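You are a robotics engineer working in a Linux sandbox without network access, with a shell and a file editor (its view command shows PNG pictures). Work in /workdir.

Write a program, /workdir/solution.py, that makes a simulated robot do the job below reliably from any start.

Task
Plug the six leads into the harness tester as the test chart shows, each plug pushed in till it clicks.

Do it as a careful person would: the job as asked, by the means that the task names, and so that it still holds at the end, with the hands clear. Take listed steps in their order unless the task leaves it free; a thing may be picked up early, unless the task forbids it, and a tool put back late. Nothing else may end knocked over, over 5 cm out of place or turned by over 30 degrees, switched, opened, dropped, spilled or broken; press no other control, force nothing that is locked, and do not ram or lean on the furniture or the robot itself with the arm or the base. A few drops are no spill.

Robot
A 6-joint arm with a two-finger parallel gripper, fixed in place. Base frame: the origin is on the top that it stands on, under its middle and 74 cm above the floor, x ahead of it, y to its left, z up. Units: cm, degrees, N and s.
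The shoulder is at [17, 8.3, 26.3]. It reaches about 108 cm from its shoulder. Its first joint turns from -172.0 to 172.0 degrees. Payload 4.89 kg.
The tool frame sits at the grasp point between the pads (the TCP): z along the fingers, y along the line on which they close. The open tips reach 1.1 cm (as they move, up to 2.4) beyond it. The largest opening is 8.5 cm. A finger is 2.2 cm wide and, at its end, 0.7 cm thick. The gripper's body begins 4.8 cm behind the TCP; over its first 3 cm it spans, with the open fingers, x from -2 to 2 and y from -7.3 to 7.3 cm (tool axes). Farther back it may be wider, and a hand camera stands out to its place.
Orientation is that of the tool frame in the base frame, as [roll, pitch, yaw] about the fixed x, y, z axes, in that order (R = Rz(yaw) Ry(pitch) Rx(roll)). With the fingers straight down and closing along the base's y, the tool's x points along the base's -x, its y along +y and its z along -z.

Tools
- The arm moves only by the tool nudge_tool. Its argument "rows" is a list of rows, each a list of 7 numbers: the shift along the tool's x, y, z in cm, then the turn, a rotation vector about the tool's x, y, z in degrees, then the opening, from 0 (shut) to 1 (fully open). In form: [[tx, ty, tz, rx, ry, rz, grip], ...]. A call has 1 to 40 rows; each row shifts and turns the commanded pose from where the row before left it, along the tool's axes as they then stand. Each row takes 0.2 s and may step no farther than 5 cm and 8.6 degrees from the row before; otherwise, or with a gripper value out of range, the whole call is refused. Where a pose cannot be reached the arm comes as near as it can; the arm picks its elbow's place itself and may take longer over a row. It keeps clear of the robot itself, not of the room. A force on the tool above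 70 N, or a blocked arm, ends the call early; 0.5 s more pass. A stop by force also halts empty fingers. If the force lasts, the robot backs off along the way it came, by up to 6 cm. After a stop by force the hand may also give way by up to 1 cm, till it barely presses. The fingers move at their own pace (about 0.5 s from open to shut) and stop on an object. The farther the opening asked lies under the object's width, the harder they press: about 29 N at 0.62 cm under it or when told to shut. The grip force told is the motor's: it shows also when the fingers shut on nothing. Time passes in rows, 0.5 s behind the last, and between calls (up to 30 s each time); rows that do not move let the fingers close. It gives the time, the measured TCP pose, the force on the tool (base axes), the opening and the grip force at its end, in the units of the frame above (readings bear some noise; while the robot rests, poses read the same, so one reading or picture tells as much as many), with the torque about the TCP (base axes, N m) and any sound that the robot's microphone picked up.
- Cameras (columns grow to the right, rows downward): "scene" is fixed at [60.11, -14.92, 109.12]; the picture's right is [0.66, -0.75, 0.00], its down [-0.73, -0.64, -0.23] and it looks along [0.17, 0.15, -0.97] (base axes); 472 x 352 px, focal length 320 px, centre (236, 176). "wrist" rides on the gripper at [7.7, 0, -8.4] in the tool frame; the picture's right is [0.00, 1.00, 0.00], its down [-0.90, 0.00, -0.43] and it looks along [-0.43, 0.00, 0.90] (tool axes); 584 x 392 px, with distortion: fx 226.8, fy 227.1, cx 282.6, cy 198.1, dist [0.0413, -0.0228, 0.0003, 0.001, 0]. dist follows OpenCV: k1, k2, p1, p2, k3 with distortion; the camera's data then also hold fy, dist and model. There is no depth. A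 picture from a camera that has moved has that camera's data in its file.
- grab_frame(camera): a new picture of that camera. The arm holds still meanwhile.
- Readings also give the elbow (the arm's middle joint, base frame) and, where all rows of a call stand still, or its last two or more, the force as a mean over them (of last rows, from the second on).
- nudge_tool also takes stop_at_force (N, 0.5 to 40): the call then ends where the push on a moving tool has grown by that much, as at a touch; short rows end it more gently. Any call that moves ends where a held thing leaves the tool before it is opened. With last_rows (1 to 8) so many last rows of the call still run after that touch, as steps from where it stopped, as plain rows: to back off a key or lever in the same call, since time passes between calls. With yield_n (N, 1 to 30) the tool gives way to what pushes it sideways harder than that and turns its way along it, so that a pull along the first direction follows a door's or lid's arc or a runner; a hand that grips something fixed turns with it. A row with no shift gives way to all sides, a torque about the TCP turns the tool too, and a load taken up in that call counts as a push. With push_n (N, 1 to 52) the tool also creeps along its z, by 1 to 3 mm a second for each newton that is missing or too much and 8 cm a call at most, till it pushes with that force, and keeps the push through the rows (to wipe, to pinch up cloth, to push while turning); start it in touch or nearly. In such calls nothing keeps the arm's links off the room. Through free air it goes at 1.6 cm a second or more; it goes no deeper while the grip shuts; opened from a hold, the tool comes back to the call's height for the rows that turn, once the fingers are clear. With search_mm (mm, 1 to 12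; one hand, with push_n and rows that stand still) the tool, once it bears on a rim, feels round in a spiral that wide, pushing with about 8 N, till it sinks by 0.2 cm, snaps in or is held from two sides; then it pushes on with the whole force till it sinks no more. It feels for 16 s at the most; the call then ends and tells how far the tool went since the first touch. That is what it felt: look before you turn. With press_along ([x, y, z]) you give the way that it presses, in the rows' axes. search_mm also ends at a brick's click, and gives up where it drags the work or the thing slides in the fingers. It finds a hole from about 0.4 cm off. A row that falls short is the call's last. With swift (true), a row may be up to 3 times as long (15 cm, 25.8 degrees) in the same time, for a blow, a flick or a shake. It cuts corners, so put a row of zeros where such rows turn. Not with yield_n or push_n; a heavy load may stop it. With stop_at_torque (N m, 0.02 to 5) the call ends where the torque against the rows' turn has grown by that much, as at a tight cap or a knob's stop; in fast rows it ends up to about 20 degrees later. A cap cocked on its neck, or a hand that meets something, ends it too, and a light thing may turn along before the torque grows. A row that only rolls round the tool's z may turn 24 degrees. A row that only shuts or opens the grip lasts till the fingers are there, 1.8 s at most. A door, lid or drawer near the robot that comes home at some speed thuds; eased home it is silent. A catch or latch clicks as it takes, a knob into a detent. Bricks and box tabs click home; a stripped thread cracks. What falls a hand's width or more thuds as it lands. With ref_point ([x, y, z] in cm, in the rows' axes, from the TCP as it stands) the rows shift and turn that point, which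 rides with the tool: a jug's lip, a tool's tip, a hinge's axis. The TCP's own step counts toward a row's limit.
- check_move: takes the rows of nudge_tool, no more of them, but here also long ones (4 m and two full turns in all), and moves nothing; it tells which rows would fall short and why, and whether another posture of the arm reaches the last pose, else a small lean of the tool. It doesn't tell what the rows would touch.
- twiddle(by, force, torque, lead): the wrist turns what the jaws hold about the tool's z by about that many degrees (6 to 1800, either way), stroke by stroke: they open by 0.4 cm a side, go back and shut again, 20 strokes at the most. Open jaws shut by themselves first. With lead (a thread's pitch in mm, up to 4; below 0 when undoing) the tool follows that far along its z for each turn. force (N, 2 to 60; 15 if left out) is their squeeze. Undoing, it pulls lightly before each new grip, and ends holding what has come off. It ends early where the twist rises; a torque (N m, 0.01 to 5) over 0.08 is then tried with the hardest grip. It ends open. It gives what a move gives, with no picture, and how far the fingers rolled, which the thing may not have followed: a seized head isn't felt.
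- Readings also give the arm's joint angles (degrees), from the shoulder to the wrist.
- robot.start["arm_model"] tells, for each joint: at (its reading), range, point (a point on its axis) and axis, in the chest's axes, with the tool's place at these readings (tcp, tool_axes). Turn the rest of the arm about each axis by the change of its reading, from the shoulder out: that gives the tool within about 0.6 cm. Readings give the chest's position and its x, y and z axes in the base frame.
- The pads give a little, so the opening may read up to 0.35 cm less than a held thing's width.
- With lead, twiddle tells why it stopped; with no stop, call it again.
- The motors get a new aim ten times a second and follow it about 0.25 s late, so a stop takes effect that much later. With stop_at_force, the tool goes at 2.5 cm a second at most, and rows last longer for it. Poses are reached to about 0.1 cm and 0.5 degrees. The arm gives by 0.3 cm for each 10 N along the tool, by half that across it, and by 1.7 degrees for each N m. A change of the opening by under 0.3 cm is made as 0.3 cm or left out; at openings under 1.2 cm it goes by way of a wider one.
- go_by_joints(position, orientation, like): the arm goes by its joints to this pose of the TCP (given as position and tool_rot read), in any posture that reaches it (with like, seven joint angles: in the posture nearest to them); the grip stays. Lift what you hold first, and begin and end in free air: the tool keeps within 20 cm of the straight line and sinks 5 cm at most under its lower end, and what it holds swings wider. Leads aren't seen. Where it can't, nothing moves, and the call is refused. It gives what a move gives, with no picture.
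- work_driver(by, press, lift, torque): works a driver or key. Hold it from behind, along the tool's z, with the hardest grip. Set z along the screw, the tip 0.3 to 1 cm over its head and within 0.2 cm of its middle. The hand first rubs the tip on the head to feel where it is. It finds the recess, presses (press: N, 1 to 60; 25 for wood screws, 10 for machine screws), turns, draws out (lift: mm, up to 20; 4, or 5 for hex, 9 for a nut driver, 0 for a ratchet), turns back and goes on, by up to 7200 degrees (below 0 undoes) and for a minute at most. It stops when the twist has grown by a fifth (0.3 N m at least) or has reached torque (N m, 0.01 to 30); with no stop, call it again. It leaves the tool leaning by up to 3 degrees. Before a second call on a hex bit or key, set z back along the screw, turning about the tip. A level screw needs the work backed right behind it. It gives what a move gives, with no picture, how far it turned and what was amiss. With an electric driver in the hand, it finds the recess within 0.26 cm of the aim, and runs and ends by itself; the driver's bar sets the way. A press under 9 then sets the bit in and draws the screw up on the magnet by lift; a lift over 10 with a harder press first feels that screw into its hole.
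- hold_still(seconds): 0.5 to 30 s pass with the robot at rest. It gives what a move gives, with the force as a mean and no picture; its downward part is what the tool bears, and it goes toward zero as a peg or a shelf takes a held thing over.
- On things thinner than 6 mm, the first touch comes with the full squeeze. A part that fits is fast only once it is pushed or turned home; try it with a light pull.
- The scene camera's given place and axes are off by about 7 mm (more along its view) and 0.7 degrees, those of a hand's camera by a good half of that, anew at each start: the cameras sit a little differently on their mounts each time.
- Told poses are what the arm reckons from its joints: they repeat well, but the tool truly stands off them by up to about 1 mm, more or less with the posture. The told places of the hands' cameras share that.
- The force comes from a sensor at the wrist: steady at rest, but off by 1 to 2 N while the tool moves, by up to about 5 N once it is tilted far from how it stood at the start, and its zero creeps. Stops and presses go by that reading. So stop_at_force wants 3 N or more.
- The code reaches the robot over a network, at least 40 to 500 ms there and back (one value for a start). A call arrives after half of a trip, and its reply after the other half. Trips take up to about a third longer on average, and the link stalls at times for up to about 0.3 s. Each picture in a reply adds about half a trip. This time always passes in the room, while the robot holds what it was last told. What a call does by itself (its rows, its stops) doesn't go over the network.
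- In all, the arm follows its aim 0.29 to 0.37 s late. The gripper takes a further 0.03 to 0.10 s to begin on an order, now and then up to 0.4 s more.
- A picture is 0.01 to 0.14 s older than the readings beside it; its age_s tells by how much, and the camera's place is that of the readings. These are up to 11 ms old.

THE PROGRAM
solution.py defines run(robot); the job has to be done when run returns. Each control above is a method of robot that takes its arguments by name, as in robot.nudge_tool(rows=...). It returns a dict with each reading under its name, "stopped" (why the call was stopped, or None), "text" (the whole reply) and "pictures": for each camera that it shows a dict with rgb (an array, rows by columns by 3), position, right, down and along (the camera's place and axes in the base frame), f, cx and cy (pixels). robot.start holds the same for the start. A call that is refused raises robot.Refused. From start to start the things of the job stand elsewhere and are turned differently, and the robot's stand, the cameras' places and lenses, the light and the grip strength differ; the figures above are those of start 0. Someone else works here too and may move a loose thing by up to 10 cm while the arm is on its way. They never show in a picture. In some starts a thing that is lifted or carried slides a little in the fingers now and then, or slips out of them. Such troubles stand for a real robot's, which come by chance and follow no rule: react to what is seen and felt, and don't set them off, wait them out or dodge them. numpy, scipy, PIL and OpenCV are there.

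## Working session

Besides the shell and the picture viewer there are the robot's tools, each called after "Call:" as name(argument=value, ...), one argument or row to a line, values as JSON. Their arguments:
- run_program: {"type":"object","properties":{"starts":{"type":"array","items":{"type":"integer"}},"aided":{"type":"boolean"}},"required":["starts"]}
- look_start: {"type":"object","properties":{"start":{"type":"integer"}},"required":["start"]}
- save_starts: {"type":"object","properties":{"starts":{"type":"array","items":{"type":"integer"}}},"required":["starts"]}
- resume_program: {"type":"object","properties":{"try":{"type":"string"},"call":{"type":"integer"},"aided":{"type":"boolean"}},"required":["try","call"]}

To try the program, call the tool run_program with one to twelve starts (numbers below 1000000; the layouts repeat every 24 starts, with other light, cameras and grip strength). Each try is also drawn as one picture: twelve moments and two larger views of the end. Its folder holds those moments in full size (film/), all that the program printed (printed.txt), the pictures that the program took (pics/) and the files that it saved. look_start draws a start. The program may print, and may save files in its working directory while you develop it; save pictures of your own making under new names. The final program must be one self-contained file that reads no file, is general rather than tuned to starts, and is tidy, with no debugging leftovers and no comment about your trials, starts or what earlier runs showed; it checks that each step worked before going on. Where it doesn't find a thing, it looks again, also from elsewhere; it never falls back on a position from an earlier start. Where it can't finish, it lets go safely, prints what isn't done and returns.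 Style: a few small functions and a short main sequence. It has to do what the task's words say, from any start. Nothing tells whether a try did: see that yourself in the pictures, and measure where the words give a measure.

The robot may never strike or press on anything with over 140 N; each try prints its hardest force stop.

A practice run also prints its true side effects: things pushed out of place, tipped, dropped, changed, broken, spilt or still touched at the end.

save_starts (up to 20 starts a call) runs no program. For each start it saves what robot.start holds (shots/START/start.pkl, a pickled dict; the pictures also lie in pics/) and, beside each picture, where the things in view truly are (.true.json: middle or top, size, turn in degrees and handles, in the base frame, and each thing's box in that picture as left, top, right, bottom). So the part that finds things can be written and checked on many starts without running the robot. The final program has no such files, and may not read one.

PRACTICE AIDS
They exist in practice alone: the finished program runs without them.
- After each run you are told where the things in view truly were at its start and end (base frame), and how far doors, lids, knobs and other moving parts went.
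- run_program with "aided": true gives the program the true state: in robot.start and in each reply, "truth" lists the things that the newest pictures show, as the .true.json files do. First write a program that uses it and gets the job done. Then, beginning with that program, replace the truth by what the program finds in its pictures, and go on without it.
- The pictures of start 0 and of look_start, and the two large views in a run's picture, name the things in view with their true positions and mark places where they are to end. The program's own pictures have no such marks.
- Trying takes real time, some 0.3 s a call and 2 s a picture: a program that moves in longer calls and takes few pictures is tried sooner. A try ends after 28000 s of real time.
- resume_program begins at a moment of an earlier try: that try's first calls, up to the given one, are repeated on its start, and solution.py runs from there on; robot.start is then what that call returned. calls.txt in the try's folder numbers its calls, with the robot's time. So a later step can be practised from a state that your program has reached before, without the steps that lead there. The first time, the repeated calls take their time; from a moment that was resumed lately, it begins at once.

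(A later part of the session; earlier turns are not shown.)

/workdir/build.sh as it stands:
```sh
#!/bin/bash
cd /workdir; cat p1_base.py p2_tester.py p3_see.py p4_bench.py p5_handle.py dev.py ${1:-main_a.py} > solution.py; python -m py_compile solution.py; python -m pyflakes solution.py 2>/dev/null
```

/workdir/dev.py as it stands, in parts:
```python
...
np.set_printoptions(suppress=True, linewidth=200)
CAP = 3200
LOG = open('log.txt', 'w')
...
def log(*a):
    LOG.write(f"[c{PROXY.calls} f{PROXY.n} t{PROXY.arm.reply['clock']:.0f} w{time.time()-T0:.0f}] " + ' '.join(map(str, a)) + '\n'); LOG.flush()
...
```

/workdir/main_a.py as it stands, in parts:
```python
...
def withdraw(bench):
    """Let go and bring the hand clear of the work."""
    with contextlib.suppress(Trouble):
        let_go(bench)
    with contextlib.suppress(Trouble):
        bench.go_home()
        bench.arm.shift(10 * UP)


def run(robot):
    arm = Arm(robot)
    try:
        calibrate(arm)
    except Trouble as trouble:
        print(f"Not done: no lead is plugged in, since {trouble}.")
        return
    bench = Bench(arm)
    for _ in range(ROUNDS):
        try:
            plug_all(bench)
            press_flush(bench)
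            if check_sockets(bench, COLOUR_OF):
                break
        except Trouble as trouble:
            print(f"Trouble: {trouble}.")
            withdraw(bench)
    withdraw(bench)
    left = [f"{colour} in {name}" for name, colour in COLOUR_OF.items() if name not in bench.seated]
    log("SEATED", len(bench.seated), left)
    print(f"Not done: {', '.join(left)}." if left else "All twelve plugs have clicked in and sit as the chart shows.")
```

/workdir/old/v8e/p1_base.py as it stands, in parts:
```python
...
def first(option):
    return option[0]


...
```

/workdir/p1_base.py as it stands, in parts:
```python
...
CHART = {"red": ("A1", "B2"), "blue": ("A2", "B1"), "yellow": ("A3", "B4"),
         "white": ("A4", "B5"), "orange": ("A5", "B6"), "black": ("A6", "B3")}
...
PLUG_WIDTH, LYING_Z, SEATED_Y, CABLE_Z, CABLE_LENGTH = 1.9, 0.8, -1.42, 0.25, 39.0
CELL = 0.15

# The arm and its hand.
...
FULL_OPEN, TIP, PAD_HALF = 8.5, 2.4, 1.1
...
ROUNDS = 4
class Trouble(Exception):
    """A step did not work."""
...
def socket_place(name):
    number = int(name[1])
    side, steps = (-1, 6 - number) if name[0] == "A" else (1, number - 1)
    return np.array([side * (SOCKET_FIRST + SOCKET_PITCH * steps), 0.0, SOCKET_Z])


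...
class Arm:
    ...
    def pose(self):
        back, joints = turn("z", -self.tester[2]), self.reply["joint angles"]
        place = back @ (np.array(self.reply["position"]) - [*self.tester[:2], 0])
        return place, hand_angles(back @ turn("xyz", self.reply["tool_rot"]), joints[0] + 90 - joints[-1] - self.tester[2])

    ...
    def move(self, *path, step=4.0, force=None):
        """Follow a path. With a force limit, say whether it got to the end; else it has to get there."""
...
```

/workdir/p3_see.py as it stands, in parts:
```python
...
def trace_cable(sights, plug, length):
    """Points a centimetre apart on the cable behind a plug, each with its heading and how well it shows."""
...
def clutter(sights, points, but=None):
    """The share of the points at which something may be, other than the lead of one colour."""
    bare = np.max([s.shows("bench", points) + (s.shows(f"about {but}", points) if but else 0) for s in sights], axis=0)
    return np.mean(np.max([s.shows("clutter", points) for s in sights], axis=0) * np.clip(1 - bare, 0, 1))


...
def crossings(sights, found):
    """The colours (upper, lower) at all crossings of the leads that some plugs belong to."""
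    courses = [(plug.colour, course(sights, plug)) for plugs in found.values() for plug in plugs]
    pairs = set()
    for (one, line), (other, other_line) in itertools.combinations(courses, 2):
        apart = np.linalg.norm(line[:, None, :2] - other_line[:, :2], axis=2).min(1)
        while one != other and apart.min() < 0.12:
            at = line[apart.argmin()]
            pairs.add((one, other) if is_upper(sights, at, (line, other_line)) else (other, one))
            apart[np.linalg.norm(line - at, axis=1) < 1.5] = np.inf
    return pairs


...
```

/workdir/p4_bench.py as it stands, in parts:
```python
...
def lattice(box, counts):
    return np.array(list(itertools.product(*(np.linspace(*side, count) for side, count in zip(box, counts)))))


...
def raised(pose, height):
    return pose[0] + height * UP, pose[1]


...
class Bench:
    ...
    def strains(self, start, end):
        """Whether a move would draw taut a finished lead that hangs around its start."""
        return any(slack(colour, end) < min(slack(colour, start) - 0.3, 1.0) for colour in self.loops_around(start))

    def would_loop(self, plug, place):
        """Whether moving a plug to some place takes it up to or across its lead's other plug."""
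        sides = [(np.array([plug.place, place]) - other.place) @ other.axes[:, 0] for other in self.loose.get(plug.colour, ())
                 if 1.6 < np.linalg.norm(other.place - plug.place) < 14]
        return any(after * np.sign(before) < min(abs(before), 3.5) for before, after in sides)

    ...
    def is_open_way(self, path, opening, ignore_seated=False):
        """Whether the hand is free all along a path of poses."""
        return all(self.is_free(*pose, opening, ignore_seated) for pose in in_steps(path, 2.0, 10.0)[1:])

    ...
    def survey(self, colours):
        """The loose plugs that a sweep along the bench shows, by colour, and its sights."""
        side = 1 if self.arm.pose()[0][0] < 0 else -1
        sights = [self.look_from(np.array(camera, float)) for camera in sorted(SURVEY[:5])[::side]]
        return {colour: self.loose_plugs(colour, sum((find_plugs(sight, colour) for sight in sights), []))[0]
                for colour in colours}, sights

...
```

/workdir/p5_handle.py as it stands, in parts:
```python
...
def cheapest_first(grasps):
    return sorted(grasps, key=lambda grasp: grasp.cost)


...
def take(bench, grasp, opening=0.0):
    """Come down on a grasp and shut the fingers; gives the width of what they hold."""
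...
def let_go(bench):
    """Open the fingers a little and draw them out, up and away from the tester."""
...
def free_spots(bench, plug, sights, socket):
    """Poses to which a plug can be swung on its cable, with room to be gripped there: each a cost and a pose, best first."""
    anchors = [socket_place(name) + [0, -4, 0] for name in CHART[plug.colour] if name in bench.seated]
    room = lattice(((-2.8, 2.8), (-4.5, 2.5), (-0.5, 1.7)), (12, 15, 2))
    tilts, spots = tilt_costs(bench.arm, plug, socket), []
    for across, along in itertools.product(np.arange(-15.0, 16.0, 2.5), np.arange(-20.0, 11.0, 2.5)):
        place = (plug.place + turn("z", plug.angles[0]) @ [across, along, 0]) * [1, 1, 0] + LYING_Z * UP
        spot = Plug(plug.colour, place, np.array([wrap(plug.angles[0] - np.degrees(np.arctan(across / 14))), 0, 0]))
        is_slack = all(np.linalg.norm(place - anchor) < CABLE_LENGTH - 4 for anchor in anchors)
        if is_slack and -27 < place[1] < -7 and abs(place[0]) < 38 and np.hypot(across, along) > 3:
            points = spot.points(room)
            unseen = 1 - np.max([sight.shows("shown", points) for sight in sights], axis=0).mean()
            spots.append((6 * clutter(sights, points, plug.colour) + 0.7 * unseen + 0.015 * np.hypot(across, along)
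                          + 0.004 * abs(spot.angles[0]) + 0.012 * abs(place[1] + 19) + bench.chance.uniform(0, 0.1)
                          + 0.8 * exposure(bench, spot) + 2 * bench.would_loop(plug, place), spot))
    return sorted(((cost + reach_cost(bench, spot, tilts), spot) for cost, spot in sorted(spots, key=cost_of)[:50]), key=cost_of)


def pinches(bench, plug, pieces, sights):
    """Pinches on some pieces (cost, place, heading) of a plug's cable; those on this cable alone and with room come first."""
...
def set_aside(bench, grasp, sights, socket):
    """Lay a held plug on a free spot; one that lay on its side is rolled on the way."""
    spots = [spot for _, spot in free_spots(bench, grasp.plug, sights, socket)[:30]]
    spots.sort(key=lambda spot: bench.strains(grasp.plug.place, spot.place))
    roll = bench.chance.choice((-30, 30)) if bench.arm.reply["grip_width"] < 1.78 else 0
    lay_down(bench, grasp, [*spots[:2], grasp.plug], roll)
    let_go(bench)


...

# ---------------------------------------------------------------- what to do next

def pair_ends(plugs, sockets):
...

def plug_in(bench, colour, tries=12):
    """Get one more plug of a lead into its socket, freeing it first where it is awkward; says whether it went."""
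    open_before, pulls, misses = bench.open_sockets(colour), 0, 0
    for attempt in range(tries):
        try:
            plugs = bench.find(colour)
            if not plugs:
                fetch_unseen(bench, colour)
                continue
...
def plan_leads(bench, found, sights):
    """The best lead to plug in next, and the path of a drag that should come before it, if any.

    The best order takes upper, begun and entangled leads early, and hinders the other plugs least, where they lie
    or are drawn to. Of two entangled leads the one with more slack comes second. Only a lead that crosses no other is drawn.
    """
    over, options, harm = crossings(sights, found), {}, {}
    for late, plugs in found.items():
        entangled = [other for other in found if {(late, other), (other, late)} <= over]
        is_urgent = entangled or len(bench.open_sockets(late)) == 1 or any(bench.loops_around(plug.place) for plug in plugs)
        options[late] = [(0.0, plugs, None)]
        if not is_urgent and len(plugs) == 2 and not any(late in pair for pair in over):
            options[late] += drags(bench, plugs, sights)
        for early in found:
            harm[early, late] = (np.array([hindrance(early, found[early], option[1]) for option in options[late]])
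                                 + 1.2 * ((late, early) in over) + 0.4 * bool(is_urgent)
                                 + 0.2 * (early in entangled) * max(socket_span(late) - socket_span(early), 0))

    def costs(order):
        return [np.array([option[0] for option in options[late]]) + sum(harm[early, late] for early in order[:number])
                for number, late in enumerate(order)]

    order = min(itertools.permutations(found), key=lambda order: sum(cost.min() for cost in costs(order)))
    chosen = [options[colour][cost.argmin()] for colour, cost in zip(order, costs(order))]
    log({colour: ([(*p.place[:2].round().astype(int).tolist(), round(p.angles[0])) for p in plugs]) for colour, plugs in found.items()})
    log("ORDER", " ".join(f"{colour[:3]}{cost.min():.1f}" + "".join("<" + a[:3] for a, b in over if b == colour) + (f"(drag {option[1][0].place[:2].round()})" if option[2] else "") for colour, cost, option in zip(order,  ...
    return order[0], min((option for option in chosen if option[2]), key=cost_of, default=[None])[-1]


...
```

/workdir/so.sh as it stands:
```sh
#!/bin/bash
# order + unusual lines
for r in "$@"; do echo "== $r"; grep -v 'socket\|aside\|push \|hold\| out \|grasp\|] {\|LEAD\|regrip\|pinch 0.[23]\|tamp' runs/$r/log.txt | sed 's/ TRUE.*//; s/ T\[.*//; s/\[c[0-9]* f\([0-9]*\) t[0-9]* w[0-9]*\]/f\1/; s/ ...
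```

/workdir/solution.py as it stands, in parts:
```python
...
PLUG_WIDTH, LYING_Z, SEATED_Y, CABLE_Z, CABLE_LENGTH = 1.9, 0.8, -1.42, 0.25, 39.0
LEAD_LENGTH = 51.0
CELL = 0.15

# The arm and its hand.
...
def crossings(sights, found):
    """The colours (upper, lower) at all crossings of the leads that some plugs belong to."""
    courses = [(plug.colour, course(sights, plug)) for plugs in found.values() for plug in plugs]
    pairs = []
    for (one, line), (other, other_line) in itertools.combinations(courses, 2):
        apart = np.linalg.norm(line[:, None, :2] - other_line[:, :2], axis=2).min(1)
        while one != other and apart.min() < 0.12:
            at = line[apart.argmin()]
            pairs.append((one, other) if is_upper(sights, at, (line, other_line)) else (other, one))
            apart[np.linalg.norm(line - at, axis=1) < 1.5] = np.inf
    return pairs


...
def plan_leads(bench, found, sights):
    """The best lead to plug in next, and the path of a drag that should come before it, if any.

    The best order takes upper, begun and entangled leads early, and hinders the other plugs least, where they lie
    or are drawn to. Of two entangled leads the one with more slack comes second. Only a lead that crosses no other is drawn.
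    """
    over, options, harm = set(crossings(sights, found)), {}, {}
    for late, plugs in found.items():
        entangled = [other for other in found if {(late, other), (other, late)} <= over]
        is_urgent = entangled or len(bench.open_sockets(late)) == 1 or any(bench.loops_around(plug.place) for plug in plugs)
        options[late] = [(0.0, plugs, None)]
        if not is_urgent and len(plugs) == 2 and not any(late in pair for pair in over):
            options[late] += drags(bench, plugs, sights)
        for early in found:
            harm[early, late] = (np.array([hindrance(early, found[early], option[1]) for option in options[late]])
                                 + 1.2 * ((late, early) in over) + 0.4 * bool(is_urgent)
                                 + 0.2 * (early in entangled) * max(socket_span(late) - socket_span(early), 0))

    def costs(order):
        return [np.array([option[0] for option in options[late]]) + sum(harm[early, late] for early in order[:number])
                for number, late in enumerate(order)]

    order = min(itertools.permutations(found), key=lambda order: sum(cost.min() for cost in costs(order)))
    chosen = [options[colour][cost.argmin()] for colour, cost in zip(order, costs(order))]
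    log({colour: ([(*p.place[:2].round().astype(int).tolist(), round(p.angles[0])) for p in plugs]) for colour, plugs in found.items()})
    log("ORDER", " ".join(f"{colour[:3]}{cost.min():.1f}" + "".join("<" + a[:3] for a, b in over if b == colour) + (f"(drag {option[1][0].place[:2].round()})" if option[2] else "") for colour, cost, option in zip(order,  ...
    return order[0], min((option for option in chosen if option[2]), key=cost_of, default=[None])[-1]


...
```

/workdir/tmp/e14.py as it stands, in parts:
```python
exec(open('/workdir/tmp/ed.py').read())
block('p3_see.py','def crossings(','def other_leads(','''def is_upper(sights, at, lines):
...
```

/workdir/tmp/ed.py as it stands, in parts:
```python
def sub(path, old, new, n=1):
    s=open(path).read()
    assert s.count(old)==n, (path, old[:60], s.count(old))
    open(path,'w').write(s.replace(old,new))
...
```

```bash
cd /workdir && python - <<'EOF'
import glob,re,collections
T=collections.defaultdict(list)
for d in sorted(glob.glob('runs/04[68]_start*')+glob.glob('runs/05[01]_start*')+glob.glob('runs/03[367]_start*')):
    try: L=open(d+'/log.txt').read().splitlines()
    except: continue
    if not L: continue
    t=re.search(r' t(\d+)',L[-1]).group(1)
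    ok='SEATED 12' in L[-1]
    pops=sum('pop' in l for l in L)
    T[int(d.split('start')[1])%24].append(f"{d[5:8]}:{t}{'' if ok else 'X'}{'p'*min(pops,3)}")
for k in sorted(T): print(k,' '.join(T[k]))
EOF
W=100 ./so.sh 051_start395 | head -n 75
```

```text
0 037:1758p 048:917 051:965
1 033:1245p 036:1479 048:1179 051:1363
2 033:850 036:1007 050:1323
3 037:846 050:914
4 037:936 048:982 051:2018p
5 033:1060 036:1371p 050:1058
6 033:814 036:782 050:992
7 037:878 048:1189
8 033:2000X 036:941 048:1025 051:3199Xppp
9 037:2498Xp 046:1273 050:1141 051:1127
10 033:1799p 036:795 048:1113 051:3197Xpp
11 037:1935ppp 046:3981ppp 048:1235 051:3199Xppp
12 033:1058p 036:936 050:2655Xp 051:1105
13 037:2500Xppp 048:1059 051:1046
14 033:793 036:796 050:828
15 033:1546p 036:1174 048:1826 051:1593
16 037:2494Xpp 048:1048
17 033:1659 036:880 048:1536 051:2260pp
18 033:949 036:793 050:970
19 050:1575
20 037:983 050:909
21 050:990
22 037:920 050:965
23 033:1388p 036:1026 048:858 051:836
== 051_start395
f12 ORDER red0.0 yel0.4<bla bla2.4<yel ora1.1(drag [-10 -19]) whi0.6(drag [-17 -17]) blu0.0
f12 hook end False p[-19.38 -37.65 2.25] a[ 2.3 -0.4 -12.1] F[-0.7 1.1 0.3]
f17 ORDER ora0.0 red0.7(drag [ 3 -19]) yel0.0 bla0.8<yel whi0.4 blu0.0
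f17 hook end False p[ 4.95 -39.72 2.26] a[ -3.7 0.1 -11.7] F[-0.3 0.7 0 ]
f22 ORDER yel0.0<bla red0.4 bla2.4<yel ora1.0(drag [-10 -19]) whi0.4 blu0.0
f22 hook end False p[ -6.29 -39.74 2.24] a[ 1.9 -0.4 -11.8] F[-0.2 0.9 -0.3]
f27 ORDER yel0.0<bla red0.4 bla2.4<yel ora0.7 whi0.4 blu0.0
f30 yellow A3 [ 27.17 -15.1] [-38.2] 0.87 0.02
f35 yellow B4 [ 9.67 -22.42] [-89.1] 0.89 0.03
f42 ORDER red0.0 bla1.5 ora0.7(drag [ -7 -22]) whi0.4 blu0.0
f42 hook end False p[ -6.53 -43.32 2.29] a[ 6 -0.2 -12.3] F[-0 0.6 -0.4]
f47 ORDER bla0.0 red1.6 ora0.7 whi0.4 blu0.0
f55 black A6 [ 5.5 -10.59] [-71.3 19 1.3] 0.8 2.78 
f57 pull black 4.01 2.42 [] [ -5.4 -12.1 3.5] [35 0 5] lift 0.7 by [-3.2 1.6]
f57 landed p[ -5.32 -12.13 4.17] a[34.8 0 5.1] F[-0.7 -0.5 2.2]
f57 !fingers came down on something
f73 black B3 [ 0.88 -2.47] [-28.7 0 -4.6] 0.61 1.32 
f75 pull black 3.05 0.42 [black] [-2.7 -7.1 2.7] [-41 0 25] lift 0.7 by [-18.3 -11.5]
f75 pull stopped p[-11.38 -12.45 3.4 ] a[-17.8 -0.4 25 ] F[ 2.4 2 -0.6]
f81 black B3 [-7.27 -6.01] [-14.5] 0.5 1.58 
f83 !black is not between the fingers
f92 black B3 [-6.65 -4.03] [-14.1] 0.59 1.67 
f94 landed p[-6.49 -3.55 4.21] a[-14.1 0.1 22.2] F[ 1 -1.6 0.4]
f94 !fingers came down on something
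f110 black B3 [-6.54 -4.02] [-14.1] 0.59 1.91 
f112 landed p[-6.41 -3.55 4.19] a[-14.4 0.3 22.1] F[ 1.7 -1.4 0.6]
f112 !fingers came down on something
f128 black B3 [-6.55 -4.05] [-14.6] 0.62 1.88 
f128 landed p[-7.38 -7.5 3.64] a[-14.6 -0.4 22 ] F[ 1 -1.6 0.4]
f128 !fingers came down on something
f144 black B3 [-6.58 -4.04] [-14.6] 0.61 2.01 
f146 pull black 2.22 0.26 [black] [-7.4 -8.8 2.7] [14 0 25] lift 4.0 by [ 6.5 -3.6]
f146 pull stopped p[ -1.03 -12.29 4.26] a[-21.4 0.1 25 ] F[ 1.1 -0.8 0.8]
f149 black B3 [-4.55 -6.89 0.83] [23.4 -0 -6.7] 0.74 0.75 
f154 black A6 [10.62 -8.44 1.62] [-99.5 18 -11.4] 0.86 0.43 
f163 ORDER red0.0 ora0.8 whi0.4 blu0.0
f175 red A1 [ -6.2 -14.46] [5.3] 0.83 0.96
f177 pull red nose 1.14 0.08 [] [ -6.2 -14.4 2.8] [ 5 0 22] lift 0.3 by [-0.6 6 ]
f177 pinch 1.87
f181 red A1 [-6.66 -8.89] [9.8] 0.76 0.84
f186 red B2 [-0.88 -2.33] [2.3] 0.71 0.51
f193 ORDER ora0.0 whi0.0 blu0.0
f196 orange B6 [ -8.56 -16.33] [15.3] 0.85 0.75
f198 pull orange 0.91 0.09 [orange] [ -7.1 -21.4 2.5] [19 0 5] lift 0.7 by [ 3.5 -6.8]
f201 orange B6 [ -4.09 -22.17] [2.6] 0.85 0.1
f206 orange A5 [ -2.87 -19.04] [90.6] 0.84 0.13
f213 ORDER whi0.0 blu0.0
f216 white B5 [-17.59 -17.97] [2.1] 0.9 0.05
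f221 white A4 [ -5.79 -21.89] [94.3] 0.91 0.01
f228 ORDER blu0.0
f231 blue B1 [-31.2 -7.12] [-8.4] 0.88 0.05
f237 blue A2 [-20.98 -15.71] [73.2] 0.87 0.01
f239 failed the did not enter A2
f239 lay down [-20.9 -15.8 0.8] [73] 0
f239 !did not enter A2
f244 blue A2 [-21.04 -15.71] [74.5] 0.88 0.01
f253 [heard: pop]
f272 ORDER bla0.0
f275 black B3 [13.14 -2.14 1.62] [-32.1 -0 -11.6] 0.7 0.33 
f277 stopped: stopped in row 12: the held thing left the tool; the commanded pose is now the measure
f277 failed the gave way in the fingers at B3
f277 !gave way in the fingers at B3
f289 black B3 [11.86 -2.3 1.49] [-26.1 16.2 -20.4] 0.86 0.76 
f291 pull black 2.26 0.76 [] [ 9.7 -5.7 3.7] [47 0 25] lift 0.7 by [-10.4 -17.2]
f291 pinch 0.0
f291 !black lead was not gripped alone
f296 black B3 [11.11 -2.28 1.26] [-26.6 16.4 -13.6] 0.86 1.67 
f298 pull black 3.01 0.93 [] [-3.6 -5.8 5.8] [-13 0 25] lift 0.7 by [-11.2 -16.8]
f298 pull stopped p[-3.73 -5.85 6.38] a[-13 -0.2 24.8] F[ 0.9 0.4 -3.3]
f301 black B3 [10.94 -2.3 1.43] [-28.6 16.1 -16.5] 0.83 1.83 
f303 pull black 2.95 0.87 [] [-3.4 -6.3 5.6] [-1 0 5] lift 0.7 by [-11.8 -16.4]
f303 pull stopped p[-3.42 -6.35 6.25] a[-0.9 0.6 5 ] F[ 0.9 1.7 -3.5]
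f306 black B3 [10.78 -2.26 1.39] [-30.7 16.2 -19 ] 0.79 2.12 
f308 pull black 3.49 1.28 [] [-3.7 -5.9 5.6] [-13 0 5] lift 0.7 by [-10.2 -17.2]
```

```bash
cd /workdir && python - <<'EOF'
exec(open('/workdir/tmp/ed.py').read())
sub('p5_handle.py','''# ---------------------------------------------------------------- what to do next
''','''# ---------------------------------------------------------------- parting leads that are woven together

def bend_pinches(bench, found, sights):
    """Pinches near the bends of leads that run over, under and over again; those of the upper one come first."""
    over, options = crossings(sights, found), []
    for colour, other in itertools.permutations(found, 2):
        above, below = over.count((colour, other)), over.count((other, colour))
        for plug in found[colour] if above * below > 1 else ():
            pieces = [(0.3 * below + 0.05 * abs(step - 19), point, heading)
                      for step, (point, heading, seen) in enumerate(trace_cable(sights, plug, 22)) if seen > 0.6 and step > 10]
            options += itertools.islice(pinches(bench, plug, pieces, sights), 1)
    log("OVER", over, [(g.plug.colour, g.place.round(), round(g.cost, 2)) for g in options])
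    return cheapest_first(options)


def lanes(bench, grasp, hang, sights):
    """Paths that lay a lead, hanging so far down from its bend, with its plugs toward the tester; the freest come first."""
    options, start = [], bench.arm.pose()
    for x, heading, tilt in itertools.product(np.arange(-34.0, 35.0), (90, -90), (5, 30)):
        heights = [(-12, start[0][2])] + [(-7 - 0.9 * hang * np.cos(rise), TIP + 0.6 + hang * np.sin(rise))
                                          for rise in np.radians([70, 50, 30, 15, 0])]
        strips = [lattice(((x - half, x + half), (front, -4), (0.3, 0.3)), (31, 30, 1)) for half, front in ((6, -18), (4.5, -31))]
        cost = 10 * sum(clutter(sights, strip, grasp.plug.colour) for strip in strips) + 0.01 * abs(x - start[0][0])
        options.append((cost + 0.005 * abs(tilt - grasp.angles[2]) + 0.001 * abs(heading - grasp.angles[0]),
                        [(np.array([x, y, z]), np.array([heading, 0, tilt])) for y, z in heights]))
    return (path for _, path in sorted(options, key=cost_of) if bench.is_open_way([start] + path, 1.0))


def lift_out(bench, grasp, sights):
    """Lift a lead by its bend till it hangs clear of the others, and lay it down in a free lane."""
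    arm = bench.arm
    hang = max(LEAD_LENGTH - 5 - np.linalg.norm(grasp.place - grasp.plug.place), LEAD_LENGTH / 2)
    ways = [[raised(grasp.pose, 1), (np.array([share * grasp.place[0], -18, hang + 9]), grasp.angles)] for share in (1, 0.7, 0.3)]
    way = next((way for way in ways if bench.is_open_way(way, 1.0)), None)
    if way is None or not grasp.widths[0] < take(bench, grasp) < grasp.widths[1]:
        raise Trouble(f"the {grasp.plug.colour} lead was not gripped alone")
    log("LIFT", grasp.plug.colour, grasp.place.round(1), grasp.angles.round(), round(grasp.cost, 2), round(hang, 1), arm.reply["grip_width"])
    path = [raised(grasp.pose, 0.3)]
    if arm.move(*way, step=0.6, force=6):
        path = next(lanes(bench, grasp, hang, sights), path)
    log("lane", path[-1][0].round(1), path[-1][1], arm.reply["grip_width"])
    arm.move(*path, step=0.6, force=6)
    let_go(bench)


def unweave(bench):
    """Part loose leads that are woven together, or they would end up wound round each other."""
    for _ in range(3):
        found, sights = bench.survey(CHART)
        grasps = bend_pinches(bench, found, sights)
        if not grasps:
            return
        try:
            lift_out(bench, grasps[0], sights)
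        except Trouble as trouble:
            log("TROUBLE", trouble)
            let_go(bench)


# ---------------------------------------------------------------- what to do next
''')
sub('p1_base.py','''CELL = 0.15
''','''LEAD_LENGTH = 51.0
CELL = 0.15
''')
sub('p3_see.py','''    pairs = set()
''','''    pairs = []
''')
sub('p3_see.py','''pairs.add((one''','''pairs.append((one''')
sub('p5_handle.py','''over, options, harm = crossings(sights, found), {}, {}''','''over, options, harm = set(crossings(sights, found)), {}, {}''')
# cheap fixes
sub('p5_handle.py','def plug_in(bench, colour, tries=12):','def plug_in(bench, colour, tries=28):')
sub('p5_handle.py','''    spots = [spot for _, spot in free_spots(bench, grasp.plug, sights, socket)[:30]]
    spots.sort(key=lambda spot: bench.strains(grasp.plug.place, spot.place))
''','''    options = [(cost + 2 * bench.strains(grasp.plug.place, spot.place), spot)
               for cost, spot in free_spots(bench, grasp.plug, sights, socket)]
    spots = [spot for _, spot in sorted(options, key=cost_of)]
''')
sub('p5_handle.py','+ 2 * bench.would_loop(plug, place)','+ 3 * bench.would_loop(plug, place)')
sub('p4_bench.py','''        """Whether moving a plug to some place takes it up to or across its lead's other plug."""
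''','''        """Whether moving a plug to some place takes it up to or across its lead's other plug, loose or seated."""
        seats = [(socket_place(name)[0], side) for name, side in zip(CHART[plug.colour], (1, -1)) if name in self.seated]
        if any(side * (place[0] - x) < min(side * (plug.place[0] - x), 2.0) for x, side in seats):
            return True
''')
sub('main_a.py','''    for _ in range(ROUNDS):
        try:
            plug_all''','''    with contextlib.suppress(Trouble):
        unweave(bench)
    for _ in range(ROUNDS):
        try:
            plug_all''')
sub('dev.py','CAP = 3200','CAP = 3800')
EOF
./build.sh
```

```text
(no output)
```

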